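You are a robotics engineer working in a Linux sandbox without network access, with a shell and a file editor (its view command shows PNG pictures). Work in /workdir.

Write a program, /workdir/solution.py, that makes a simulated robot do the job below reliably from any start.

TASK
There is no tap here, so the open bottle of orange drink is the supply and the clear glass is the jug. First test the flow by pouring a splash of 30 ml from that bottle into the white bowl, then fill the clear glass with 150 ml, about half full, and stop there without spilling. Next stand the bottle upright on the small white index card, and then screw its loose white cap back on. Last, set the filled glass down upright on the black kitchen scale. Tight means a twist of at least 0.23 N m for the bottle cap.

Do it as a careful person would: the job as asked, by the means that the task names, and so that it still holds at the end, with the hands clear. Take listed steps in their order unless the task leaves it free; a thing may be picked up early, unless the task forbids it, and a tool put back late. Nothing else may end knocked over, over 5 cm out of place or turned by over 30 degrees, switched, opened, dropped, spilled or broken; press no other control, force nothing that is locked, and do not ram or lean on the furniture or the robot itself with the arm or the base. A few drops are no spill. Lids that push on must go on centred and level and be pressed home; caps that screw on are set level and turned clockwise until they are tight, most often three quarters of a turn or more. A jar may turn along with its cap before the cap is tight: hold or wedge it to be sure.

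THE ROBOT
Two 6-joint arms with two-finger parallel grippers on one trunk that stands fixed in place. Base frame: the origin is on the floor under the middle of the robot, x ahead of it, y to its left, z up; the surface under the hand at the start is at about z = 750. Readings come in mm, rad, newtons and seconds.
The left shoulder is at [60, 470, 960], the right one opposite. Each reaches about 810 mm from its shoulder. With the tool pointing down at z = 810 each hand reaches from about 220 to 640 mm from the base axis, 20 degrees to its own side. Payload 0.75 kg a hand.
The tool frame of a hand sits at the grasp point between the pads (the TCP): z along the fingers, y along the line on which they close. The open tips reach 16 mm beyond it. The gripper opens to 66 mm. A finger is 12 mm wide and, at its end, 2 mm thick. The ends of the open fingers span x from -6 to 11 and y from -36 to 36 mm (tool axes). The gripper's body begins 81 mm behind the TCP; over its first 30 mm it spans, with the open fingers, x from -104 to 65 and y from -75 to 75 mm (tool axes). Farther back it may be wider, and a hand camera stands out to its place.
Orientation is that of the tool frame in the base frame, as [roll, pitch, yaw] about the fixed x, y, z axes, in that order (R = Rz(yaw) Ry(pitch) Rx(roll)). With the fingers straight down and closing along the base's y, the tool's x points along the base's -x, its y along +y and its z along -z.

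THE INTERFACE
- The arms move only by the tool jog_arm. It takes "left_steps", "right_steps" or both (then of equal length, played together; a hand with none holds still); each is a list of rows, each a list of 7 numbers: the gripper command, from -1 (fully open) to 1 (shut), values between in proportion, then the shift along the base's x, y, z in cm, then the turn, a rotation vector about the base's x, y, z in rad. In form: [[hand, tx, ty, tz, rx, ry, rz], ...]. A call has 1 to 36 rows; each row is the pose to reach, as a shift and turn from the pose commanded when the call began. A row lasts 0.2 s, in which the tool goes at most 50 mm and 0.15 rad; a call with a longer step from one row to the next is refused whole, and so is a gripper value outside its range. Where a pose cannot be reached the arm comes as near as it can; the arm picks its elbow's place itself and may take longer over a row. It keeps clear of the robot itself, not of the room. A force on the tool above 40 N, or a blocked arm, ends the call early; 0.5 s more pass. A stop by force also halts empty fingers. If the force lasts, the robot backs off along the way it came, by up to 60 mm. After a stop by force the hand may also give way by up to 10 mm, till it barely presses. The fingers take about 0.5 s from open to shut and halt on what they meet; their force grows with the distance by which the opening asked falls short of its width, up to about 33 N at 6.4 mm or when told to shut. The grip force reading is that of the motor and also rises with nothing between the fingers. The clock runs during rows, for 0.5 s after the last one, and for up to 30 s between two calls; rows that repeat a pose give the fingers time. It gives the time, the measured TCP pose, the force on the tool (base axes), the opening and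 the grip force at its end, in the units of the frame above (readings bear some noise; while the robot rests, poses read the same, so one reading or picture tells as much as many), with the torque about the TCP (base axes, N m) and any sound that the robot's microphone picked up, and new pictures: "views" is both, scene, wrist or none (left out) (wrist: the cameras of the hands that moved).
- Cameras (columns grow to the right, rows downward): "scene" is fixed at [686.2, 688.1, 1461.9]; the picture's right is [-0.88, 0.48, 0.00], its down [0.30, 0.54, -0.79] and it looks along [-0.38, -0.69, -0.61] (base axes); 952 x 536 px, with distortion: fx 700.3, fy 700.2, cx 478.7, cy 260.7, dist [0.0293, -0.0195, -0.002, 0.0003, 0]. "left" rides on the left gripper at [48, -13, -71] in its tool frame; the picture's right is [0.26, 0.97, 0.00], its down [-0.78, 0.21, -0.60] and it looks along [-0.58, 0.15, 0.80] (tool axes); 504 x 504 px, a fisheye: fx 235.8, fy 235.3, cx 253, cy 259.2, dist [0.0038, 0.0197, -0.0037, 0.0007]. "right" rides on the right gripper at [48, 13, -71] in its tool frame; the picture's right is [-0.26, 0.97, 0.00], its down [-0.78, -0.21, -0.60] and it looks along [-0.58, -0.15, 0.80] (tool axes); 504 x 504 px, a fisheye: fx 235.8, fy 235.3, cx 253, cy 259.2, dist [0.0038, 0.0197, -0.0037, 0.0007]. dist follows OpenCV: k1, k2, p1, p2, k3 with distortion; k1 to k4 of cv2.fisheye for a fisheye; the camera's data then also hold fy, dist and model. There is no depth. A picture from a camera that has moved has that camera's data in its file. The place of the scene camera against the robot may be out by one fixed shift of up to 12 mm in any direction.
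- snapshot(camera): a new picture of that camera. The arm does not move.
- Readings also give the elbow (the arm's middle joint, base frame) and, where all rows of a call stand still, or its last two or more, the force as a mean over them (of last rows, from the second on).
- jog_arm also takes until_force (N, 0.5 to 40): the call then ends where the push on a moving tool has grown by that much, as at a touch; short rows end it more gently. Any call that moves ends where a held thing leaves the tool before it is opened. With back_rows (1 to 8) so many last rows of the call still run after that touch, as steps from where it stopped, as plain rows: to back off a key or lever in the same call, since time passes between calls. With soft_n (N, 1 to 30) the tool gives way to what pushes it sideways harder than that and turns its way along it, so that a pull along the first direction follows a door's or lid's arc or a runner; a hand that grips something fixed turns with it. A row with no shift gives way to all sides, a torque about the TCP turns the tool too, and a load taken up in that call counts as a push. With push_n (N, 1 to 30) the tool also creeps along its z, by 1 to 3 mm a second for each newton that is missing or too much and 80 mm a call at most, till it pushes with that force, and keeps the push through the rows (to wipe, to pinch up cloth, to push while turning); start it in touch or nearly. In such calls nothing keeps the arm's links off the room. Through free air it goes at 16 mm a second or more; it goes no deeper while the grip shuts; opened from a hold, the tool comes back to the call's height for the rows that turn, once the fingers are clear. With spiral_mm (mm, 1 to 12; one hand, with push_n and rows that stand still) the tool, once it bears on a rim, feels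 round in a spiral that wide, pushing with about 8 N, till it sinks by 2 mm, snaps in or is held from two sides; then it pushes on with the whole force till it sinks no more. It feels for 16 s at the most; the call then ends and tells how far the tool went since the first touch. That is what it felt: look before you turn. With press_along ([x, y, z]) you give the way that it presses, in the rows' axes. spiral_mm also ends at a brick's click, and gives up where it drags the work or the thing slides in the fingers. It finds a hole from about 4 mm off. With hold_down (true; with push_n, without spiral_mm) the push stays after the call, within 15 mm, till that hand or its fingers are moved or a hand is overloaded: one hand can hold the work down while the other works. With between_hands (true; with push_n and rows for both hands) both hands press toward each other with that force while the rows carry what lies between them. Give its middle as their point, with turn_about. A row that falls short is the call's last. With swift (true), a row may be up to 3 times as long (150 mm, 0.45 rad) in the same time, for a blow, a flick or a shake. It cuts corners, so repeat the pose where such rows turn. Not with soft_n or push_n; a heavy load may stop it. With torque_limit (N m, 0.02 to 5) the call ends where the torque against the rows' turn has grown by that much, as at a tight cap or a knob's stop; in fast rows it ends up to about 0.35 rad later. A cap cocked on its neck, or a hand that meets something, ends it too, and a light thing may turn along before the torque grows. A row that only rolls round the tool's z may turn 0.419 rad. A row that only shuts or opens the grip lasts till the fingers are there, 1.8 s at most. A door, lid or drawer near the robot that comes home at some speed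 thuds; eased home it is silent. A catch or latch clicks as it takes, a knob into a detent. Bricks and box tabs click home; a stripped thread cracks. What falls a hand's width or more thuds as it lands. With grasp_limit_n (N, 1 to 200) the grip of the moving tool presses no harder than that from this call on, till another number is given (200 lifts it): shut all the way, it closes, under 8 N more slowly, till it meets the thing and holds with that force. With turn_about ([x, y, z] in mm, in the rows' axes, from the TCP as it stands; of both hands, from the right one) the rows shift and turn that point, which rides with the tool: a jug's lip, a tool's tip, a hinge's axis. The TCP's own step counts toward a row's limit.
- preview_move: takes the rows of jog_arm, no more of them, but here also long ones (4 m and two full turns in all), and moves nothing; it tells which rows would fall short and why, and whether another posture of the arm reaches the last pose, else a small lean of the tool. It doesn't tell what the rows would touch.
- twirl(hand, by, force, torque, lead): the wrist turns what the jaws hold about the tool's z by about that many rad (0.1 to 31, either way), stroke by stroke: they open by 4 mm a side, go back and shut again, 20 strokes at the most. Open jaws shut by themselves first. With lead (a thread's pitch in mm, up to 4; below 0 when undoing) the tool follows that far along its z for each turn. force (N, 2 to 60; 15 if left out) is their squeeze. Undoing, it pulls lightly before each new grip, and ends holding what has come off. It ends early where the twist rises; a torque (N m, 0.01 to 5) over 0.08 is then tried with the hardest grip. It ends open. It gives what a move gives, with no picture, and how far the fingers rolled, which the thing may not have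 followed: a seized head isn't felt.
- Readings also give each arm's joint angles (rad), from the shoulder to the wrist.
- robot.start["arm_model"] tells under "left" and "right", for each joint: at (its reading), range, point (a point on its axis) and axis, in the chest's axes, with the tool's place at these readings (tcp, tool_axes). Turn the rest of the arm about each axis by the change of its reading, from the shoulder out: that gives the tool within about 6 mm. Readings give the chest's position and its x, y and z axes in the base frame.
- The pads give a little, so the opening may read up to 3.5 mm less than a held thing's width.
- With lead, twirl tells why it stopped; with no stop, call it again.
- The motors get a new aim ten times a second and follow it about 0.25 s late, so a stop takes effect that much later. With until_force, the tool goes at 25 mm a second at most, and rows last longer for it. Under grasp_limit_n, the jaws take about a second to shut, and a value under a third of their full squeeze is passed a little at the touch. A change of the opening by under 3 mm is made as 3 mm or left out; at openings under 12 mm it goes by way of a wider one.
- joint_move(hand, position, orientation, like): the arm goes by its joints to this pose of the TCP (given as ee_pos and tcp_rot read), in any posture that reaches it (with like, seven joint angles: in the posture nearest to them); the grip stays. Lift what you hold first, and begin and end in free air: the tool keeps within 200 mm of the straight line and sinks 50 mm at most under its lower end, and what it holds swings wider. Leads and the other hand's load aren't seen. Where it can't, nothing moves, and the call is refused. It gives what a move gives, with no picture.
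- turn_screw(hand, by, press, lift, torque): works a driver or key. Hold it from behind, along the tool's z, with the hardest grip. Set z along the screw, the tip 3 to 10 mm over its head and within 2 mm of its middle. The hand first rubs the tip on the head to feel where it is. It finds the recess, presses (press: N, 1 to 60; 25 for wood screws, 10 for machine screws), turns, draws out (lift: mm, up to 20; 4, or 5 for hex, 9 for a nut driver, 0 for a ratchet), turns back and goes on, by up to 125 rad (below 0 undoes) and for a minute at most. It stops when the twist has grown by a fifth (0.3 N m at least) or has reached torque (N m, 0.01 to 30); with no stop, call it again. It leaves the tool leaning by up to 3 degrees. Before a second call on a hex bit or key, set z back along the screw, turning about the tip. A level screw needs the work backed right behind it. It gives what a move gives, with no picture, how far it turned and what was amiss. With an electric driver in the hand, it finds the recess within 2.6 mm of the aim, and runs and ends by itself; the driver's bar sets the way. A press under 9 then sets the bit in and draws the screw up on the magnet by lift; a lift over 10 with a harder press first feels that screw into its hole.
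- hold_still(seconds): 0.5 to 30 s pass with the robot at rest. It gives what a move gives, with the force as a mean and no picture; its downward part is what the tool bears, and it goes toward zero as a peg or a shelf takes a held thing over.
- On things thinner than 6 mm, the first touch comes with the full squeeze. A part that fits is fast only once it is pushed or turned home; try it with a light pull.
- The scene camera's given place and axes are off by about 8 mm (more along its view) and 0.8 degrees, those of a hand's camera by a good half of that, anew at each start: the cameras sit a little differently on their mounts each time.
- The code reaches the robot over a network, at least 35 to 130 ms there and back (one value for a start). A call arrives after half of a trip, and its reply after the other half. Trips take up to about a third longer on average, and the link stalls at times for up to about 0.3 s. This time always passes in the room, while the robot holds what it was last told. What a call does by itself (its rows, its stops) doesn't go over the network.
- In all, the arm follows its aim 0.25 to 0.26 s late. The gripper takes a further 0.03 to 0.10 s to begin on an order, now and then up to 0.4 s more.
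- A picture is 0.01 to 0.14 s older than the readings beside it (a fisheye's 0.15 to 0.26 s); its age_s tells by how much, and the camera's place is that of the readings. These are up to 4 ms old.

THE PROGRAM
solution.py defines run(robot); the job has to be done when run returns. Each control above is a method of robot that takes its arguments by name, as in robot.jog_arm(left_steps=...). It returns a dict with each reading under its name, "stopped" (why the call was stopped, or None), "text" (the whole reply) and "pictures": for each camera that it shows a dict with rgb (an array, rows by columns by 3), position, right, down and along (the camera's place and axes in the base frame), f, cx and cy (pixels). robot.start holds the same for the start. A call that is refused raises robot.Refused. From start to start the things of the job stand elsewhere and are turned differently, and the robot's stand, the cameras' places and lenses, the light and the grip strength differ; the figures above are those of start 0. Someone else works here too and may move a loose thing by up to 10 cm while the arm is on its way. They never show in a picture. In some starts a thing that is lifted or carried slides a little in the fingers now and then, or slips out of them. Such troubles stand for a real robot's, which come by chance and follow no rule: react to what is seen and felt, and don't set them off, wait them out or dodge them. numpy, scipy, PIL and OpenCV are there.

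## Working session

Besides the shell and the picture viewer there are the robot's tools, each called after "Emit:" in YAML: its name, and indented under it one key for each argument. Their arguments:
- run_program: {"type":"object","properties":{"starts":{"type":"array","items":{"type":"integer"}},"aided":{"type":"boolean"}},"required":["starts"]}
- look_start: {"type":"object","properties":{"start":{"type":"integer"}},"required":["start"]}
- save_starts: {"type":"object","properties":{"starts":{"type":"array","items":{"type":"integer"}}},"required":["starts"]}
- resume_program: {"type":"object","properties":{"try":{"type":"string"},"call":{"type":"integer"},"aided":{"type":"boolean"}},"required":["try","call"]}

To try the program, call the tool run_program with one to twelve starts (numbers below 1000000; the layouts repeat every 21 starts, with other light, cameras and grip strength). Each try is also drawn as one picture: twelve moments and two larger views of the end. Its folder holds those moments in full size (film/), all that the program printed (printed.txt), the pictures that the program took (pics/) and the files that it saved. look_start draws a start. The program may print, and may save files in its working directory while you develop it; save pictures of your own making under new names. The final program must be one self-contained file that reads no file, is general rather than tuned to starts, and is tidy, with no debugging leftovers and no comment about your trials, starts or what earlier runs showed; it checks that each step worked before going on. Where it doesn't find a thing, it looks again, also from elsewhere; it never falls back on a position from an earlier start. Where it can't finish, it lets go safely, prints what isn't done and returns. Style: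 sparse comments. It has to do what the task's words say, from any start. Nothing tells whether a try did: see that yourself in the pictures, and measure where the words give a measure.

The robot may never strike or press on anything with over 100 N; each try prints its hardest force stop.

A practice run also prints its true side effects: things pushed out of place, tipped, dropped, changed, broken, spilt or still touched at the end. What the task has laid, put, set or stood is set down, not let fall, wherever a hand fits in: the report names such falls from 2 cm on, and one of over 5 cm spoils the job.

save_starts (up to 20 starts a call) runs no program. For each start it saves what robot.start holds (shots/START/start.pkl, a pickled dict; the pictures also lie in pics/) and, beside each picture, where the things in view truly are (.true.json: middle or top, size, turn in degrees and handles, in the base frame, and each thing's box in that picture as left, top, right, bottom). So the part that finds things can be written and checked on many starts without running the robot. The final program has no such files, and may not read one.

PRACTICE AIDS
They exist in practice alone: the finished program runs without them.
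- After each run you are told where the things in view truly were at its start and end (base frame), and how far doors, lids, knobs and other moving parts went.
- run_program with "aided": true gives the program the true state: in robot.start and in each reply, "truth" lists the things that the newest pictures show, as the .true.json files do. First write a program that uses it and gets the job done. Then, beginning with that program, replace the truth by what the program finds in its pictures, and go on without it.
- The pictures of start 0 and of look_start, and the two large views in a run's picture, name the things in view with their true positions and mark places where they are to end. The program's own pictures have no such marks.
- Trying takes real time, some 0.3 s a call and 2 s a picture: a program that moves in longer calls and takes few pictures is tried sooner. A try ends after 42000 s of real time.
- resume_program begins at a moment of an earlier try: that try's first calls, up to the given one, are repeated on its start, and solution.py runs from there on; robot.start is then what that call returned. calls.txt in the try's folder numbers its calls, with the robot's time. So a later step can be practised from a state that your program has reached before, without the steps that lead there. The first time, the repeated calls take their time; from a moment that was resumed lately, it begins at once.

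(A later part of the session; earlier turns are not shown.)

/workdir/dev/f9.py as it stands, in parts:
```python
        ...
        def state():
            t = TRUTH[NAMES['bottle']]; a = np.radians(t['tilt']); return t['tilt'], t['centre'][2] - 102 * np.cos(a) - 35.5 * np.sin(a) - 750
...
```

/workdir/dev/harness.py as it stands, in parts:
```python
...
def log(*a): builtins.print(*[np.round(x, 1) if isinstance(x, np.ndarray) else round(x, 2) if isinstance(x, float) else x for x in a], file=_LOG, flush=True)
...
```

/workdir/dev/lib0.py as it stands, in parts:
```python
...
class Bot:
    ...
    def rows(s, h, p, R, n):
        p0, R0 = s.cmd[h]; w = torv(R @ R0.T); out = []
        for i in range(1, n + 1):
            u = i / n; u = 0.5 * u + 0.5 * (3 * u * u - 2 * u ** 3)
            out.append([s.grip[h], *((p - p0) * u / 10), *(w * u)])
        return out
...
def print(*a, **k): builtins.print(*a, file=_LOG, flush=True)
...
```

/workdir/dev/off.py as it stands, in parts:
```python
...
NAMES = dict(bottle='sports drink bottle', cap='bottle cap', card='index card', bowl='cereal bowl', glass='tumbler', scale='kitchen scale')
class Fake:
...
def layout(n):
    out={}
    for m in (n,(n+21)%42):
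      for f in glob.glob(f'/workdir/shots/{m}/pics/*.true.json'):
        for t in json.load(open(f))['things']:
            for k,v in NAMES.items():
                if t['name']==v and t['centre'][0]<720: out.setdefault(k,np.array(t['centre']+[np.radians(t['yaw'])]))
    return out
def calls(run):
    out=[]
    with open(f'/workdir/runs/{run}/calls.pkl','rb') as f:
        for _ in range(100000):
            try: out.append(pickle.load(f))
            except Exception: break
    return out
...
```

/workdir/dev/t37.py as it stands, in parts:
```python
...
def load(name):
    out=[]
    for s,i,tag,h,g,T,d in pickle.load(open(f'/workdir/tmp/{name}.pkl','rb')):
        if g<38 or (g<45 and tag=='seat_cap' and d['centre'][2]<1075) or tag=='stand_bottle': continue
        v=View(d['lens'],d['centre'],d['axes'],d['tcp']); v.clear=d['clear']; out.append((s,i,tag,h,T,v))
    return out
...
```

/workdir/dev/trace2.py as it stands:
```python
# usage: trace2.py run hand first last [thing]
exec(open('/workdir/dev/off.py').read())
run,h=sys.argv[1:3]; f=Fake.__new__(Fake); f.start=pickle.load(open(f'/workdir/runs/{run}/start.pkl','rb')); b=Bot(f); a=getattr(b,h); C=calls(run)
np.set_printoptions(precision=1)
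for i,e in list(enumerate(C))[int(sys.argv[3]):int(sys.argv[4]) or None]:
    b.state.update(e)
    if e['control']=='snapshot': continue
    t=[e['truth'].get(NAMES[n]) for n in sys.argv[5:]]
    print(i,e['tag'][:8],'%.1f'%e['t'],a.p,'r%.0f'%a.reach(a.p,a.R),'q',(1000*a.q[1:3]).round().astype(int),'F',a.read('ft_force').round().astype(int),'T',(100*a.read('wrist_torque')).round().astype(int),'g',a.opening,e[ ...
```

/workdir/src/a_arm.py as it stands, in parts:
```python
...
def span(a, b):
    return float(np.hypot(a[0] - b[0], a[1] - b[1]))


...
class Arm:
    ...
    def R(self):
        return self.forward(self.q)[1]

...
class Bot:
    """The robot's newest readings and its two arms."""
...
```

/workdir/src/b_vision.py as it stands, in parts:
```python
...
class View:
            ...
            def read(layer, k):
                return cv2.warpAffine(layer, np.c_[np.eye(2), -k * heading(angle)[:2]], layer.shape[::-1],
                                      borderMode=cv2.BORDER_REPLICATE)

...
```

```bash
cd /workdir; ls; python3 dev/trace2.py 027_start64 left 14 32 bottle | cut -c1-200;  python3 dev/trace2.py 027_start64 left 108 140 bottle | cut -c1-200
```

```text
dev
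old
pics
runs
shots
solution.py
src
start0
tmp
view
14 take_bot 30.6 [505.4 -83.4 939.3] r540 q [ 920 1140] F [-13  21   5] T [ -6 -28  21] g 66.0 0.1  [504, -92, 852] y81 t0
15 take_bot 31.6 [504.7 -84.4 938.7] r540 q [ 922 1136] F [-8 17  5] T [  9  14 -30] g 66.0 0.0  [504, -92, 852] y81 t0
17 take_bot 32.9 [499.9 -85.3 939. ] r539 q [ 923 1148] F [ 4 -6  4] T [  0  31 -23] g 66.0 0.0  [504, -92, 852] y81 t0
18 take_bot 33.9 [502.2 -84.  938.4] r539 q [ 923 1148] F [ 1 -3  4] T [ -9 -14  29] g 66.0 0.2  [504, -92, 852] y81 t0
19 take_bot 35.4 [502.1 -84.2 938.6] r539 q [ 923 1148] F [ 0 -2  4] T [-16 -23  16] g 37.4 27.0  [504, -92, 852] y81 t0
21 take_bot 38.8 [ 513.  -102.3  991.1] r562 q [920 965] F [ -7  10 -10] T [  3 -24  25] g 34.6 26.8  [514, -111, 901] y81 t1
23 hoist_bo 42.3 [307.  -78.8 991.7] r564 q [923 948] F [  2 -20  -9] T [  3  -1 -38] g 34.6 26.7  [310, -87, 905] y108 t3
24 hoist_bo 43.9 [ 304.4  -76.4 1012.6] r564 q [880 948] F [  2  -7 -13] T [ -4 -11 -42] g 34.6 26.9  [307, -83, 926] y109 t3
25 hoist_bo 46.0 [ 298.6  -27.5 1179.4] r564 q [569 944] F [  1  -6 -11] T [ -3 -18 -32] g 34.6 27.1  [300, -32, 1091] y110 t3
26 hoist_bo 49.0 [ 298.7   -9.6 1056. ] r506 q [ 571 1360] F [  0 -11  -2] T [ 7  7 42] g 34.6 27.2  [302, -16, 964] y108 t3
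27 hoist_bo 50.0 [ 298.9   -9.8 1061.5] r506 q [ 564 1360] F [  0  -8 -12] T [ 4 14 33] g 34.6 26.9  [303, -18, 969] y108 t3
30 put_back 53.3 [ 499.7  -82.5 1071.8] r549 q [ 717 1068] F [-16  24  -4] T [-2 -2 31] g 34.6 26.3  [502, -90, 976] y80 t1
31 put_back 54.3 [ 501.4  -84.3 1064. ] r551 q [ 733 1058] F [-15  24  -4] T [  3 -19  31] g 34.6 27.0  [504, -91, 969] y80 t1
108 put_back 157.6 [497.1 -87.6 951.4] r544 q [ 913 1108] F [-1  4 -2] T [ -7   7 -34] g 34.6 26.9  [499, -94, 852] y82 t0
109 put_back 159.6 [497.1 -87.6 951.4] r544 q [ 913 1108] F [-1  1  1] T [  1  22 -12] g 44.5 0.1  [499, -93, 852] y82 t0
110 put_back 161.1 [497.2 -87.3 950.8] r544 q [ 913 1108] F [-2  3  0] T [ -2 -21  14] g 65.5 0.1  [499, -93, 852] y82 t0
111 put_back 162.7 [ 432.3  -59.9 1003.5] r495 q [ 651 1428] F [ 10 -20  -6] T [  8  15 -35] g 65.5 0.0  [499, -93, 852] y82 t0
112 take_bot 164.3 [ 424.6  -48.1 1088.9] r497 q [ 485 1414] F [ 0 -1 -8] T [  0 -24  28] g 65.5 0.0  [499, -93, 852] y82 t0
113 take_bot 165.4 [ 399.8  -38.4 1089.4] r478 q [ 426 1520] F [  9 -20  -2] T [  5  27 -30] g 65.5 0.0  [499, -93, 852] y82 t0
114 take_bot 167.0 [ 405.2  -48.9 1020. ] r476 q [ 560 1532] F [ 2 -4  6] T [  8  33 -26] g 65.5 0.0  [499, -93, 852] y82 t0
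116 take_bot 169.5 [455.  -65.8 942.4] r505 q [ 801 1370] F [-10  18   4] T [-13 -11  33] g 65.5 0.0  [499, -93, 852] y82 t0
117 take_bot 170.4 [454.8 -67.5 942.3] r506 q [ 808 1361] F [-7 18  6] T [  6  36 -22] g 65.5 0.1  [499, -93, 852] y82 t0
119 take_bot 172.0 [496.7 -83.6 937.5] r539 q [ 923 1143] F [-12  22   5] T [ -5 -28  21] g 65.5 0.0  [499, -93, 852] y82 t0
121 take_bot 173.4 [498.6 -85.7 938.4] r543 q [ 935 1119] F [-12  21   6] T [  9  10 -26] g 65.5 0.2  [499, -93, 852] y82 t0
122 take_bot 174.9 [498.2 -86.3 937. ] r543 q [ 941 1114] F [-9 14  4] T [-14 -30  27] g 37.0 27.2  [500, -94, 852] y82 t0
124 take_bot 178.3 [ 508.3 -103.5  993.3] r566 q [932 932] F [ -3   4 -12] T [  2 -21  28] g 34.6 26.7  [510, -110, 904] y83 t0
126 hoist_bo 181.7 [339.1 -80.1 995. ] r567 q [927 915] F [-2  6 -2] T [  4 -26  24] g 34.6 27.0 stopped in row 13 (left hand): the force on the tool passed  [339, -87, 908] y107 t3
127 hoist_bo 182.4 [338.9 -79.9 992.6] r567 q [927 915] F [ 0 -5 -8] T [  9 -21  -1] g 34.6 27.1  [338, -87, 906] y108 t3
128 hoist_bo 184.0 [338.7 -79.1 993.9] r568 q [925 911] F [  5 -31 -23] T [  0 -12 -28] g 34.6 26.5  [338, -83, 907] y108 t2
129 hoist_bo 186.0 [304.8 -11.4 998.4] r570 q [920 888] F [  2 -10 -11] T [ -5  -9 -43] g 34.6 27.1  [303, -17, 911] y129 t4
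130 hoist_bo 187.5 [ 302.9   -8.6 1029.9] r572 q [866 871] F [  3 -14 -11] T [-10  18 -33] g 34.6 26.8  [300, -15, 943] y129 t5
131 hoist_bo 189.7 [ 293.3   55.3 1213.2] r574 q [531 845] F [  1   1 -13] T [ -5  10 -35] g 34.6 27.2  [289, 49, 1125] y130 t7
132 hoist_bo 193.3 [ 293.    66.9 1056.2] r504 q [ 536 1375] F [ 0 -6  2] T [ 18 -25  27] g 34.6 26.6  [294, 62, 965] y129 t3
133 hoist_bo 194.2 [ 293.5   67.4 1064.1] r504 q [ 520 1375] F [  1 -18 -10] T [-2 13 17] g 34.6 26.9  [295, 61, 973] y129 t3
136 pour 198.2 [ 350.7  353.9 1088.3] r217 q [-574 2608] F [  6 -15  -4] T [-6  0 40] g 34.6 27.2  [356, 347, 995] y107 t2
137 pour 199.2 [ 354.2  353.  1080. ] r215 q [-550 2613] F [-2  0  3] T [  2  10 -10] g 34.6 26.9  [358, 347, 987] y107 t1
138 pour 203.9 [353.9 356.4 983. ] r178 q [ -59 2744] F [ 0 -4  0] T [-77   2  12] g 34.5 25.1  [356, 425, 918] y115 t47
139 pour 204.9 [353.2 357.8 981.4] r176 q [ -54 2749] F [ 1 -3  5] T [-66  40  -8] g 34.6 26.9  [354, 428, 917] y115 t48
```

```bash
cd /workdir; cat dev/t69.py; cat dev/off.py | cut -c1-220; ls runs | sed 's/_start.*//' | sort | uniq -c | tail -10 | tr '\n' ' '; cat dev/log.py | cut -c1-240
```

```text
exec(open('/workdir/dev/off.py').read())
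# opening and lag of each tilt
for run in sys.argv[1:]:
    f=Fake.__new__(Fake); f.start=pickle.load(open(f'/workdir/runs/{run}/start.pkl','rb')); b=Bot(f); a=b.left; cur=None; out=[]; w0=None
    for e in calls(run):
        b.state.update(e); roll=np.degrees(np.arcsin(min(abs(a.R[2,1]),1)))
        if e['tag'] not in ('pour','dry','dryscene','watch_glass','over','GB','GG','hoist_bottle') : continue
        if roll<8 and 30<a.opening<38:
            if cur: out.append(cur); cur=None
            w0=a.opening
        elif roll>50 and w0:
            cur=cur or dict(w0=w0,t0=e['t'],d=[],g=[])
            cur['d'].append(a.opening-w0); cur['t1']=e['t']; cur['g'].append(float(a.read('grip_force')))
    if cur: out.append(cur)
    print(run,*[f"[{c['w0']:.1f} {c['t1']-c['t0']:.0f}s first {c['d'][0]:+.1f} max {max(c['d']):+.1f} last {c['d'][-1]:+.1f} g{c['g'][0]:.0f}]" for c in out])
import sys,pickle,json,glob,numpy as np,cv2
sys.path.insert(0,'/workdir/dev')
exec('\n\n'.join(open(f).read() for f in sorted(glob.glob('/workdir/src/*.py'))))
NAMES = dict(bottle='sports drink bottle', cap='bottle cap', card='index card', bowl='cereal bowl', glass='tumbler', scale='kitchen scale')
class Fake:
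    Refused=KeyError
    def __init__(s,n): s.start=pickle.load(open(f'/workdir/shots/{n}/start.pkl','rb'))
def layout(n):
    out={}
    for m in (n,(n+21)%42):
      for f in glob.glob(f'/workdir/shots/{m}/pics/*.true.json'):
        for t in json.load(open(f))['things']:
            for k,v in NAMES.items():
                if t['name']==v and t['centre'][0]<720: out.setdefault(k,np.array(t['centre']+[np.radians(t['yaw'])]))
    return out
def calls(run):
    out=[]
    with open(f'/workdir/runs/{run}/calls.pkl','rb') as f:
        for _ in range(100000):
            try: out.append(pickle.load(f))
            except Exception: break
    return out
def decoded(p): return {**p,'rgb':cv2.imdecode(p['rgb'],1)}
SH=dict(bottle=BOTTLE,bowl=BOWL,glass=GLASS,cap=CAP,card=CARD,scale=SCALE)
np.set_printoptions(linewidth=200,suppress=True,precision=2)
def views(run):
    """yields (entry, eye, view, bot) for every hand picture of a run"""
    f=Fake.__new__(Fake); n=int(run.split('start')[-1]); import os
    f.start=pickle.load(open(f'/workdir/runs/{run}/start.pkl' if os.path.exists(f'/workdir/runs/{run}/start.pkl') else f'/workdir/shots/{n}/start.pkl','rb'))
    b=Bot(f); eyes={a.name:Eye(a) for a in (b.left,b.right)}
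    for i,e in enumerate(calls(run)):
        b.state.update(e); e['i']=i
        for h,p in e['pictures'].items():
            if h in eyes: yield e,eyes[h],eyes[h].view(decoded(p)),b
def tr(e,n):
    t=e['truth'].get(NAMES['bottle' if n=='neck' else n]); return None if t is None else np.array(t['centre'],float)
def posedpts(v,shape,s):
    T=Rotation.align_vectors([s.up],[UP])[0].as_matrix(); yaw=np.arctan2(*(s.place-v.centre)[1::-1]) if shape.yaws is None else s.yaw
    return np.vstack([s.place+e.points@(T@rot_z(yaw)).T for e in shape.outline(span(s.place,v.centre))])
def crop(v,P,text='',size=300,margin=1.5,Q=None):
    uv=v.project(P); c=(uv.min(0)+uv.max(0))/2; h=max(np.ptp(uv,axis=0).max()/2*margin,25); k=size/2/h
    im=v.lens['rgb'][:,:,::-1].copy(); im[v.clear==0]//=2
    im=cv2.warpAffine(im,np.array([[k,0,size/2-k*c[0]],[0,k,size/2-k*c[1]]]),(size,size),flags=cv2.INTER_CUBIC)
    for p in uv: cv2.circle(im,tuple(((p-c)*k+size/2).round().astype(int)),1,(0,255,0),-1)
    for p in ([] if Q is None else v.project(Q)): cv2.circle(im,tuple(((p-c)*k+size/2).round().astype(int)),1,(255,0,255),-1)
    cv2.putText(im,text,(3,14),0,.45,(0,255,255),1); return im
def sheet(ims,cols,out):
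    ims=list(ims)
    while len(ims)%cols: ims.append(np.zeros_like(ims[0]))
    cv2.imwrite(out,np.vstack([np.hstack(ims[i:i+cols]) for i in range(0,len(ims),cols)]))
      6 018       5 019       8 020      10 021      12 022      12 023      12 024       6 025       3 026      12 027 
def _wrap(cls, name):
    f = getattr(cls, name)
    def g(self, *a, **k):
        old = TAG[0]; TAG[0] = name
        try: return f(self, *a, **k)
        finally: TAG[0] = old
    setattr(cls, name, g)
for _n in ('survey', 'take_bottle', 'hoist_bottle', 'put_back', 'stand_bottle', 'onto_card', 'take_cap', 'hold_bottle', 'seat_cap', 'tighten_cap', 'take_glass', 'onto_scale', 'weigh_glass', 'pour', 'hands_off', 'cap_bottle', 'watch_glass', 
    if hasattr(Job, _n): _wrap(Job, _n)
_find = View.find
def _lfind(self, shape, near, radius):
    s = _find(self, shape, near, radius)
    log('  find', TAG[0], shape.name, *(['none'] if s is None else [s.score, s.level, 'up', np.degrees(s.up[:2]), 'd', span(s.level, near)]))
    return s
View.find = _lfind
_held = View.held
def _lheld(self, shape, place, up, lean, *a):
    s = _held(self, shape, place, up, lean, *a); R = self.R
    log('  held', TAG[0], shape.name, s.score, 'at', R.T @ (s.place - self.tcp), 'axis', np.degrees(R.T @ s.up))
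    return s
View.held = _lheld
_view = Eye.view
def _lview(self, picture):
    v = _view(self, picture); v.R = self.arm.R; return v
Eye.view = _lview
for _n in ('set_opening', 'lower', 'stretch', 'hoist', 'pick_up'):
    def _mk(name, f):
        def g(self, *a, **k):
            r = f(self, *a, **k); show(self, f'{name}{[round(float(x)) for x in a if isinstance(x, (int, float))]} {r if name == "lower" else ""}', *WATCH); return r
        return g
    setattr(Arm, _n, _mk(_n, getattr(Arm, _n)))
WATCH = ['bottle']

_on = Job.over_neck
def _lon(self, R):
    z = _on(self, R); log('  ring-cap', z - self.hold.place, 'true', true('bottle') + [0, 0, 77.5] - true('cap')); return z
Job.over_neck = _lon
_lw = Arm.lower
def _llw(self, *a):
    r = _lw(self, *a)
    if TAG[0] == 'seat_cap': log('  LANDED')
    return r
Arm.lower = _llw
_rx = Arm.relax
def _lrx(self):
    _rx(self)
    if TAG[0] == 'seat_cap':
        R = self.R; F = np.array([np.cross(R[:, 1], UP), R[:, 1]]); log('  relaxed z', JOB[0].hold.place[2], 'true', F @ (true('bottle') - true('cap')), told('cap', 'bottle'))
Arm.relax = _lrx
_dc = Job.draw_card
def _ldc(self):
    a, ya = true('card'), TRUTH[NAMES['card']]['yaw']; far = span(self.place['card'], self.left.shoulder); _dc(self)
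    log('DRAW far', far, 'true', span(a, self.left.shoulder), '->', span(true('card'), self.left.shoulder), 'moved', true('card') - a, 'yaw', TRUTH[NAMES['card']]['yaw'] - ya)
Job.draw_card = _ldc
_oc = Job.on_card
def _loc(self):
    s = _oc(self); log('  on_card', s, self.place['bottle'] - self.place['card'], 'true', true('bottle') - true('card')); return s
Job.on_card = _loc
_tc = Job.turn_cap; _tw = Job.twist; TW = []
def _ltw(self):
    t = _tw(self); TW.append(f"{self.turned:.2f}:{t:.2f}({-self.left.read('wrist_torque')[2]:.2f})"); return t
Job.twist = _ltw
def _ltc(self, pose, stroke):
    TW.clear(); r = _tc(self, pose, stroke)
    log('STROKE', r, 'of', stroke, *TW, 'left', self.left.opening, 'F', self.right.read('ft_force'), told('bottle', 'cap')); return r
Job.turn_cap = _ltc
_send = Arm.send
def _lsend(self, aims, **o):
    r = _send(self, aims, **o)
    if r and 'would meet' in r: log('SHORT', TAG[0], r)
    return r
Arm.send = _lsend
_ti = Trouble.__init__
def _lti(self, *a): log('TROUBLE', type(self).__name__, TAG[0], *a); _ti(self, *a)
Trouble.__init__ = _lti
JOB = []; NCALL = []
_c2 = Bot.call
def _c3(self, control, **a): NCALL.append(0); return _c2(self, control, **a)
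Bot.call = _c3
_si = Spout.__init__
def _lsi(self, *a): _si(self, *a); JOB[0].sp = self
Spout.__init__ = _lsi
def _gauged(cls):
    f = cls.__call__
    def g(self):
        old = TAG[0]; TAG[0] = 'G' + cls.__name__[0]; v = f(self); TAG[0] = old; sp = JOB[0].sp; t = TRUTH.get(NAMES['bottle'], {})
        log('  gauge', cls.__name__[0], len(NCALL) - 1, sp.arm.bot.state['t'], 'ml', float(v), 'tilt', np.degrees(sp.tilt), t.get('tilt'), 'g', sp.arm.opening, 'wall', round(time.time() - T0)); return v
    cls.__call__ = g
_gauged(BowlGauge); _gauged(GlassGauge)
def steps(robot, before=None):
    j = Job(robot); JOB[:] = [j]
    for (name, step), watch in zip(j.steps(), (['bottle'], ['bottle', 'card'], ['bottle', 'cap'], ['glass'])):
        WATCH[:] = watch; step(); log('DID', name, j.bot.state['t'], told(*NAMES))
        if 'card' in name: log('STOOD spot', j.spot_on_card() - j.place['card'], 'to_left', j.to_left)
    return j
```

```bash
cd /workdir; cat > dev/t80.py <<'E'
exec(open('/workdir/dev/off.py').read())
import os,re
# lever (read roll - true tilt) of each tilt episode
for run in sorted(os.path.basename(p) for g in sys.argv[1:] for p in glob.glob('/workdir/runs/'+g)):
    if not os.path.exists(f'/workdir/runs/{run}/start.pkl'): continue
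    f=Fake.__new__(Fake); f.start=pickle.load(open(f'/workdir/runs/{run}/start.pkl','rb')); b=Bot(f); a=b.left; cur=None; out=[]
    for e in calls(run):
        b.state.update(e); roll=np.degrees(np.arcsin(min(abs(a.R[2,1]),1)))
        t=e['truth'].get(NAMES['bottle']) if e.get('truth') else None
        held=28<a.opening<42 and float(a.read('grip_force'))>12
        if cur and (roll<8 or not held):
            cur['lost']=not held; out.append(cur); cur=None
        if held and roll>50 and e['control']=='jog_arm' and abs(a.R[2,2])<.3:
            cur=cur or dict(t0=e['t'],l=[],g=[])
            cur['t1']=e['t']; cur['g'].append(float(a.read('grip_force')))
            if t and t.get('tilt') is not None and roll<84: cur['l'].append(roll-t['tilt'])
    if cur: cur['lost']=False; out.append(cur)
    print(run,*[f"[g{np.median(c['g']):.0f} {c['t1']-c['t0']:.0f}s "+(f"{c['l'][0]:.0f}/{max(c['l']):.0f}/{c['l'][-1]:.0f}" if c['l'] else '')+(' LOST' if c['lost'] else '')+']' for c in out])
E
python3 dev/t80.py '02[1-7]*'
```

```text
021_start1 [g24 117s 1/3/2]
021_start25 [g33 52s 4/5/4] [g33 93s 7/7/6]
021_start32 [g30 70s 2/8/7] [g33 86s -2/1/1]
021_start36 [g31 61s -2/12/12] [g31 80s -1/-0/-2]
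021_start41 [g33 85s -1/1/-1] [g29 86s -3/2/1]
021_start43 [g33 51s 2/2/1]
021_start45 [g23 1s 7/7/7]
021_start49 [g33 52s 0/1/1] [g28 95s -0/1/0]
021_start54 [g32 125s -5/-4/-5]
021_start56 [g33 49s 3/3/2] [g33 84s 1/1/1]
022_start0
022_start1
022_start11
022_start12
022_start19
022_start2 [g29 0s -0/-0/-0]
022_start25
022_start36
022_start41
022_start45
022_start7
022_start9
023_start0 [g33 10s 3/3/3] [g33 27s 3/3/2]
023_start1 [g22 9s 2/2/2] [g22 22s 2/2/2]
023_start12 [g33 11s -5/-5/-5] [g33 23s -5/-4/-4]
023_start19 [g33 11s -3/-2/-3] [g33 25s -3/-2/-2]
023_start2 [g31 11s -0/0/0] [g31 23s -0/-0/-1]
023_start25 [g32 11s 5/5/5] [g29 24s 5/6/6]
023_start36 [g31 11s -1/-1/-1] [g31 22s -2/3/3]
023_start4 [g26 12s 4/4/4] [g26 24s 5/5/5]
023_start41 [g31 15s -0/1/1] [g30 1s 1/2/2 LOST]
023_start45 [g23 9s 2/4/4]
023_start7 [g33 11s -0/1/1] [g33 24s 0/0/0]
023_start9 [g33 11s -1/-1/-1] [g33 19s -2/-1/-1]
024_start0 [g33 10s 3/3/3] [g33 28s 2/3/2]
024_start1 [g24 10s 2/2/2] [g24 26s 1/2/2]
024_start11 [g25 12s -0/-0/-1] [g25 28s -1/-1/-1]
024_start12 [g33 11s -5/-5/-5] [g33 28s -5/-4/-4]
024_start19 [g30 11s -2/-2/-2] [g30 30s -4/-3/-4]
024_start2 [g30 11s 0/0/0] [g29 30s 1/1/1]
024_start20 [g33 12s -1/0/0] [g33 27s -2/-1/-2]
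024_start25 [g31 13s 4/4/4] [g31 27s 4/5/5]
024_start4 [g27 12s 5/8/7] [g25 27s 8/8/8]
024_start7 [g28 11s 0/1/1] [g28 29s 0/1/0]
024_start8 [g22 10s 1/2/2] [g22 0s 5/5/5 LOST] [g22 8s 5/5/5 LOST]
024_start9 [g33 11s -1/-1/-1] [g33 60s -2/-1/-1]
025_start0
025_start1
025_start13
025_start19
025_start45
025_start8
026_start0
026_start2
026_start5
027_start57 [g33 15s -2/-1/-2] [g33 26s -2/-2/-2]
027_start58 [g32 17s 1/1/1] [g30 30s -0/1/-1]
027_start59 [g25 20s 0/1/1] [g29 67s 2/3/2] [g30 34s 4/4/2]
027_start60 [g28 19s 5/5/5] [g27 30s 5/5/5]
027_start61 [g31 18s -2/-2/-2] [g31 34s -3/-3/-3]
027_start62 [g30 19s -1/1/1] [g29 27s -2/-1/-2]
027_start64 [g27 3s 17/17/16 LOST]
027_start66 [g30 21s 1/1/1] [g30 29s -0/0/-0]
027_start67 [g33 28s 4/8/8] [g33 33s 6/10/-6]
027_start69 [g32 16s -1/-1/-2] [g32 31s 0/2/1]
027_start72 [g30 16s -1/0/0] [g30 57s -2/-1/-2]
027_start73 [g33 16s 2/2/1] [g33 35s 1/2/0]
```

```bash
cd /workdir; cat > dev/t81.py <<'E'
import glob,re,sys,os
for p in sorted(q for g in sys.argv[1:] for q in glob.glob('/workdir/runs/'+g)):
    if not os.path.exists(p+'/log.txt'): continue
    out=[]
    for l in open(p+'/log.txt'):
        m=re.match(r'\s+held (\w+) bottle ([\d.]+) at \[\s*([-\d.]+)\s+([-\d.]+)\s+([-\d.]+)\s*\] axis \[\s*([-\d.]+)\s+([-\d.]+)\s+([-\d.]+)',l)
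        if m: out.append(f"{m[1][0] if m[1]!='put_back' else 'b'}{float(m[3]):.0f}"+(f"({float(m[7]):.0f})" if abs(float(m[7]))>3 else ''))
        if l.startswith('pick_up') and 'bottle[' in l: out.append('^')
        if l.startswith('TROUBLE'): out.append(l.split()[1].upper())
    print(os.path.basename(p)[:3],p.split('start')[-1],' '.join(out)[:190])
E
python3 dev/t81.py '02[3-7]*'
```

```text
023 0 t-1 ^ t-3 h-2 p-2 p-4 b-3(5) t-3 ^ t-5 o-4 TROUBLE
023 1 t-3 ^ t-3 h-4 p-4 p-4 b-4 t-2 ^ t-4 o-3 TROUBLE
023 12 t-4 ^ t-5 h-4 p-4 p-4 b-4 t-4 ^ t-4 o-4 TROUBLE
023 19 t-4(3) ^ t-5 h-5 p-5 p-6 b-6 t-3 ^ t-3 o-3
023 2 t-3 ^ t-3 h-3 p-3 p-4 b-4 t-2 ^ t-4 o-4
023 25 t-4 ^ t-6 h-3 p-5 p-8 SLID b-7 t-4 ^ t-3 h-8 p-8 SLID b-10 t-3 ^ t-4 h-3 p-3 b-4 t-1 ^ t-4 o-3 TROUBLE
023 36 t-0 ^ t-5 h-5 p-5 p-8 SLID b-7 t-2 ^ t-5 h-4 p-4 b-7(-4) t-2 t0 ^ t-1 o-3
023 4 t-2 ^ t-4 h-4 p-3 p-4 b-4 t-2 ^ t-4 o-3 TROUBLE
023 41 t-3 ^ t-4 h-3 p-3 p-3 LOST TROUBLE
023 45 t-3 ^ t-4(4) h-4 p-4 p-7 SLID b-7 t1 ^ t-9 LOST t-2 LOST t-3 ^ t-4 h-9 p-9 SLID b-9 t-3 ^ t-4 h-4 p-4 LOST t-2 LOST t-2 ^ t-3 h-2 p-2 LOST TROUBLE
023 7 t-3 ^ t-4 h-4 p-4 p-4 b-5 t-0 LOST t-1 ^ t-4 h-5 o-6 LOST TROUBLE
023 9 t-3 ^ t-5 h-5 p-5 p-4 TROUBLE
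024 0 t-1 ^ t-3 h-3 p-3 p-4 b-4 t-2 ^ t-3 o-3 SLID
024 1 t-2 ^ t-5 h-5 p-4 p-4 b-4 t-1 ^ t-4 o-4 SLID SLID SLID LOST TROUBLE
024 11 t-1 ^ t-4 h-3 p-4 p-4 b-3 t-0 ^ t-2 h-3 o-2 SLID SLID SLID TROUBLE
024 12 t-3 ^ t-4 h-4 p-4 p-5 b-4 t-4 ^ t-4 o-4 SLID TROUBLE TROUBLE
024 19 t-2 ^ t-3 h-3 p-3 p-4 b-4 t-3 ^ t-3 o-3 LOST TROUBLE
024 2 t-2 t-1 ^ t-1 h-2 p-2 p-4 b-3 t-4 ^ t-3 o-2 TROUBLE TROUBLE
024 20 t0 ^ t-3 h-5 p-4 p-3(4) b-3 t0 ^ t-4 o-3
024 25 t-2 ^ t-3 h-3 p-3 p-3 b-3 t-1 ^ t-4 o-4 SLID TROUBLE
024 4 t-4 ^ t-4 h-5 p-5 p-5 b-6 t-2 t-3 ^ t-4 o-4
024 7 t-2 ^ t-4 h-4 p-4 p-5 b-4 t-2 ^ t-3 h-4 o-4 SLID TROUBLE
024 8 t-4 ^ t-4 h-5 p-5 LOST t-4 ^ t-4 h-4 p-4 p-5 LOST t-3 ^ t-4 h-4 p-5 LOST TROUBLE
024 9 t-1 ^ t-5 h-6 p-5 p-5 b-5 t-1 ^ t-3 h-4 o-4 SLID
025 0 t-4 ^ t-5 o-4 g-3 g-4 g-3 g-7 g-1 g-4 g-2 g-4 g-2 g-2 g-6 g-9 g-9 g-12 g-10 g-15
025 1 t-2 ^ t-4 o-3 g-3 g-3 g-2 g-3 g-2 g-3 g-4 g-8 g-4 g-5 g-8 g-9 g-10 g-11 g-15 g-14
025 13 t-4 ^ t-4 o-4 g-1 g-4 g-2 g-2 g-2 g-2 g-6 g-6 g-4 g-4 g-7 g-9 g-9 g-11 g-13 g-15
025 19 t-3 ^ t-4 o-3 g-6 g-8 g-4 g-4 g-1 g-4 g-3 g-2 g-4 g-7 g-1 g-4 g-7 g-12 g-10 g-15
025 45 t-3 LOST t-3 ^ t-4 h-3 o-3 g-4 g-4 g-3 g-4 g-3 g-2 g-2 g-4 g-8 g-9 g-5 g-6 g-9 g-10 g-12 g-15
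025 8 t-1 ^ t-4 o-4 g-3 g-3 g-5 g-5 g-7 g-8 g-7 g-7 g-5 g-6 g-4 g-4 g-9 g-11 g-12 g-13
026 0 
026 2 
026 5 
027 57 t-2 ^ t-4 h-4 p-5 p-4 b-5 t0 ^ t-4 o-4
027 58 t-4 ^ t-4 h-4 p-4 p-5 b-4 t1 ^ t0(-3) o1(-4) t-2 ^ t-4 o-4 TROUBLE
027 59 t-2 ^ t-5 h-6 p-5 p-6 SLID b-6 t-3 ^ t-4 h-4 p-4 b-4 t-2 ^ t-4 o-4
027 60 t-4 ^ t-4 h-4 p-4 p-4 b-4 t-3 ^ t-3 o-2
027 61 t-3 ^ t-3 h-4 p-4 p-5 b-4 t-3 ^ t-4 o-3
027 62 t-3 ^ t-3 h-4 p-3 p-5 b-3 t-4 ^ t-5 o-3
027 64 t-1 ^ t-6 h-10 SLID b-10 t-0 ^ t-5 h-11 SLID b-13 t-3 ^ t-5 h-14 SLID b-14 t-2 ^ t-5 h-9 p-8 LOST TROUBLE
027 66 t-2 ^ t-4 h-3 p-3 p-5 b-4 t-4 ^ t-4 o-4
027 67 t-4 ^ t-3 h-4 p-4 p-5 b-8(-4) t-3 LOST t-3 ^ t-3 o-9
027 69 t-3 ^ t-3 h-3 p-3 p-5 b-7 t-4 ^ t-3 o-3 t-4 ^ t-3 o-3
027 72 t-4 ^ t-4 h-5 p-5 p-4 b-5 t-4 ^ t-4 o-4
027 73 t-4 t-4 ^ t-4 h-5 p-4 p-5 b-4 t-4 ^ t-3 o-3
```

```bash
cd /workdir; cat > dev/t82.py <<'E'
exec(open('/workdir/dev/off.py').read())
import os,re
for run in sys.argv[1:]:
    f=Fake.__new__(Fake); f.start=pickle.load(open(f'/workdir/runs/{run}/start.pkl','rb')); b=Bot(f); a=b.left; rows=[]; was=False
    for i,e in enumerate(calls(run)):
        b.state.update(e); roll=np.degrees(np.arcsin(min(abs(a.R[2,1]),1)))
        t=e['truth'].get(NAMES['bottle']) if e.get('truth') else None
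        held=28<a.opening<42 and float(a.read('grip_force'))>12
        if e['control']=='snapshot': continue
        rows.append(f"  {i} {e['t']:.1f} roll {roll:.0f} p {a.p.round().astype(int)} w {a.opening} g {float(a.read('grip_force')):.0f} T {np.linalg.norm(a.read('wrist_torque')[:2]):.2f} {(e['stopped'] or '')[:48]} "+(f"{[int(v) for v in t['centre']]} t{t.get('tilt')}" if t else ''))
        if 'held thing left' in (e['stopped'] or '') and 'left hand' in e['stopped'] and roll>20: print(run); print('\n'.join(rows[-4:]))
E
python3 dev/t82.py 024_start8 023_start41 023_start45 021_start45 027_start64 021_start1 2>&1 | cut -c1-170
```

```text
024_start8
  22 45.0 roll 2 p [ 293  -27 1192] w 35.0 g 20 T 0.18  [292, -29, 1103] t3
  23 48.2 roll 1 p [ 292   -7 1059] w 35.0 g 20 T 0.14  [293, -11, 970] t2
  26 53.2 roll 1 p [ 349  371 1079] w 35.0 g 21 T 0.04  [354, 368, 991] t1
  27 58.3 roll 65 p [349 372 980] w 0.0 g 18 T 0.36 stopped in row 20 (left hand): the held thing le [361, 478, 852] t1
024_start8
  79 150.5 roll 2 p [ 363  337 1047] w 34.7 g 22 T 0.11  [374, 338, 957] t4
  81 154.2 roll 2 p [ 474   75 1067] w 34.7 g 22 T 0.20  [479, 72, 976] t1
  82 158.8 roll 64 p [479  85 970] w 35.6 g 22 T 0.89  [516, 153, 924] t59
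  83 160.2 roll 67 p [479  81 974] w 0.0 g 16 T 0.08 stopped in row 2 (left hand): the held thing lef [534, 181, 853] t2
024_start8
  119 223.2 roll 66 p [477  83 970] w 35.6 g 22 T 0.62  [528, 144, 926] t61
  120 224.7 roll 66 p [477  83 968] w 35.6 g 22 T 0.63  [528, 144, 926] t61
  121 225.6 roll 66 p [477  83 968] w 35.6 g 22 T 0.62  [528, 145, 926] t61
  123 227.9 roll 68 p [477  82 970] w 0.0 g 17 T 0.20 stopped in row 3 (left hand): the held thing lef [461, 84, 795] t83
023_start41
  46 71.8 roll 2 p [ 470  162 1080] w 34.4 g 30 T 0.23  [477, 148, 988] t5
  47 76.4 roll 64 p [473 173 983] w 34.8 g 30 T 0.80  [507, 230, 947] t63
  48 77.3 roll 66 p [473 174 982] w 34.8 g 30 T 0.68  [507, 230, 947] t64
  50 80.6 roll 68 p [473 173 984] w 0.0 g 26 T 0.39 stopped in row 8 (left hand): the held thing lef [470, 155, 785] t89
023_start45
  132 180.4 roll 3 p [ 536   39 1062] w 34.6 g 20 T 0.27  [537, 26, 973] t0
  135 184.2 roll 1 p [ 472  282 1085] w 34.6 g 20 T 0.32  [477, 271, 997] t2
  136 185.2 roll 0 p [ 474  281 1079] w 34.6 g 20 T 0.35  [478, 272, 991] t2
  137 190.2 roll 65 p [475 287 985] w 0.0 g 18 T 0.15 stopped in row 20 (left hand): the held thing le [496, 377, 852] t0
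023_start45
  186 275.1 roll 0 p [482 387 995] w 34.6 g 22 T 0.21  [493, 382, 913] t0
  187 276.7 roll 0 p [ 481  388 1058] w 34.6 g 23 T 0.12  [490, 384, 976] t0
  190 281.6 roll 0 p [ 471  280 1077] w 34.6 g 23 T 0.20  [481, 269, 984] t2
  191 285.9 roll 54 p [ 475  290 1023] w 0.0 g 18 T 0.11 stopped in row 16 (left hand): the held thing le [493, 330, 852] t0
027_start64
  138 203.9 roll 64 p [354 356 983] w 34.5 g 25 T 0.77  [356, 425, 918] t47
  139 204.9 roll 65 p [353 358 981] w 34.6 g 27 T 0.77  [354, 428, 917] t48
  141 206.5 roll 66 p [350 344 966] w 34.6 g 27 T 0.60  [347, 415, 903] t50
  143 208.8 roll 67 p [364 329 956] w 0.0 g 21 T 0.34 stopped in row 4 (left hand): the held thing lef [364, 392, 851] t31
```

```bash
cd /workdir; cat dev/build.py; cat dev/harness.py 2>/dev/null | cut -c1-220; cat dev/f7.py dev/f6.py | cut -c1-220; python3 - <<'E'
exec(open('/workdir/dev/off.py').read())
for n in range(21):
    L=layout(n); print(n,'bottle',L['bottle'][:2].round(),round(span(L['bottle'],(60,470))),'glass',L['glass'][:2].round(),'bowl',L['bowl'][:2].round())
E
```

```text
import sys,glob
parts=sorted(glob.glob('/workdir/src/*.py'))
s='\n\n'.join(open(f).read() for f in parts)
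if len(sys.argv)>1: s+=open('/workdir/dev/harness.py').read()+''.join(open(f).read() for f in sys.argv[1:])
compile(s,'solution.py','exec'); open('/workdir/solution.py','w').write(s); print(len(s.split('\n')),'lines')


# ---- dev harness
import builtins, pickle, signal, time, traceback
_LOG = open('log.txt', 'w'); CALLS = []; TRUTH = {}; T0 = time.time(); TAG = ['']
def log(*a): builtins.print(*[np.round(x, 1) if isinstance(x, np.ndarray) else round(x, 2) if isinstance(x, float) else x for x in a], file=_LOG, flush=True)
def _truth(r):
    for t in r.get('truth') or []:
        if t['centre'][0] < 720 or t['name'] not in ('sports drink bottle', 'bottle cap'): TRUTH[t['name']] = t
_call = Bot.call
def _logged(self, control, **a):
    r = _call(self, control, **a); _truth(r)
    e = {k: v for k, v in self.state.items() if k not in ('pictures', 'text', 'arm_model', 'truth')}
    e.update(control=control, wall=time.time() - T0, tag=TAG[0], truth={k: dict(v) for k, v in TRUTH.items()}, aim={x.name: x.aim.copy() for x in (self.left, self.right)},
             args={k: v for k, v in a.items() if 'steps' not in k}, stopped=r.get('stopped'),
             pictures={c: {k: (cv2.imencode('.png', v)[1] if k == 'rgb' else v) for k, v in p.items()} for c, p in (r.get('pictures') or {}).items()})
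    pickle.dump(e, _DUMP); _DUMP.flush()
    if r.get('stopped'): log('STOP', self.state['t'], TAG[0], r['stopped'][:110])
    return r
_DUMP = open('calls.pkl', 'wb'); Bot.call = _logged
NAMES = dict(bottle='sports drink bottle', cap='bottle cap', card='index card', bowl='cereal bowl', glass='tumbler', scale='kitchen scale')
def true(n): return np.array(TRUTH[NAMES[n]]['centre'], float)
def told(*ns): return ' '.join(f"{n}{[int(v) for v in t['centre']]}y{t['yaw']:.0f}t{t.get('tilt')}".replace(' ', '') for n in ns for t in [TRUTH.get(NAMES[n])] if t)
def show(arm, tag, *ns): log(tag, arm.bot.state['t'], arm.name[0], arm.p, 'F', np.round(arm.read('ft_force')).astype(int).tolist(), 'Tz', float(arm.read('wrist_torque') @ arm.R[:, 2]), 'g', arm.opening, told(*ns))
def shot(bot, cam, tag): TAG[0] = tag; r = bot.call('snapshot', camera=cam); TAG[0] = ''; return r
class Watchdog(BaseException): pass
def _alarm(*a): raise Watchdog()
def watched(fn, robot, minutes):
    pickle.dump({k: v for k, v in robot.start.items()}, open('start.pkl', 'wb'))
    signal.signal(signal.SIGALRM, _alarm); signal.alarm(int(minutes * 60)); _truth(robot.start)
    try: fn(robot)
    except BaseException: log(traceback.format_exc()[-900:]); builtins.print('ended by exception')
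    log('real minutes', (time.time() - T0) / 60)
def go(robot): steps(robot)
def run(robot): watched(go, robot, 170)
# dry run: tilt to 70 deg only; in some starts the left hand lets go after the first stroke
def _dry(self, gauge):
    TAG[0] = 'dry'; self.sweep(1.21, self.over, 0.035); gauge(); self.arm.send([self.arm.aim] * 15); gauge();
    shot(self.arm.bot, 'scene', 'dryscene'); TAG[0] = 'pour'
    log('DRY', self.shape.name, 'point', self.hold.point, 'axis', np.degrees(self.hold.axis), 'g', self.arm.opening, 'q', self.arm.q, told('bottle', self.shape.name))
    JOB[0].bottle_weight += 0.01 * gauge.TARGET
    return True
Spout.pour = _dry
_tc3 = Job.turn_cap
def _force(self, pose, stroke):
    first = self.turned == 0; r = _tc3(self, pose, stroke)
    if first and int(self.bot.robot.start['left_ee_pos'][0]) % 3 == 0: log('FORCED release'); self.left.release()
    return r
Job.turn_cap = _force
def go(robot): steps(robot)
def run(robot): watched(go, robot, 45)
0 bottle [488.  10.] 628 glass [500. 110.] bowl [384. 306.]
1 bottle [504. -92.] 716 glass [512.  10.] bowl [391. 302.]
2 bottle [493. -27.] 659 glass [488. 177.] bowl [347. 347.]
3 bottle [539.  12.] 663 glass [536. 209.] bowl [369. 358.]
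4 bottle [561. -68.] 735 glass [552.  79.] bowl [474. 212.]
5 bottle [505. -25.] 666 glass [481.  66.] bowl [436. 287.]
6 bottle [482. -35.] 658 glass [487.  79.] bowl [385. 287.]
7 bottle [543.  34.] 651 glass [543. 183.] bowl [447. 344.]
8 bottle [499. -95.] 716 glass [497.  17.] bowl [391. 320.]
9 bottle [560. -40.] 714 glass [532.  61.] bowl [528. 340.]
10 bottle [545. -39.] 703 glass [523. 130.] bowl [463. 281.]
11 bottle [554.  -6.] 686 glass [540.  90.] bowl [488. 333.]
12 bottle [481. -28.] 652 glass [490.  94.] bowl [338. 252.]
13 bottle [494.   0.] 640 glass [490. 126.] bowl [412. 361.]
14 bottle [484. -39.] 662 glass [504. 136.] bowl [347. 278.]
15 bottle [510.  10.] 644 glass [506. 189.] bowl [416. 350.]
16 bottle [510. -40.] 680 glass [499.  81.] bowl [343. 316.]
17 bottle [537.  33.] 647 glass [548. 156.] bowl [410. 394.]
18 bottle [508.   5.] 646 glass [503. 121.] bowl [388. 385.]
19 bottle [491.   7.] 633 glass [499. 132.] bowl [420. 397.]
20 bottle [496. -29.] 663 glass [515.  80.] bowl [384. 258.]
```

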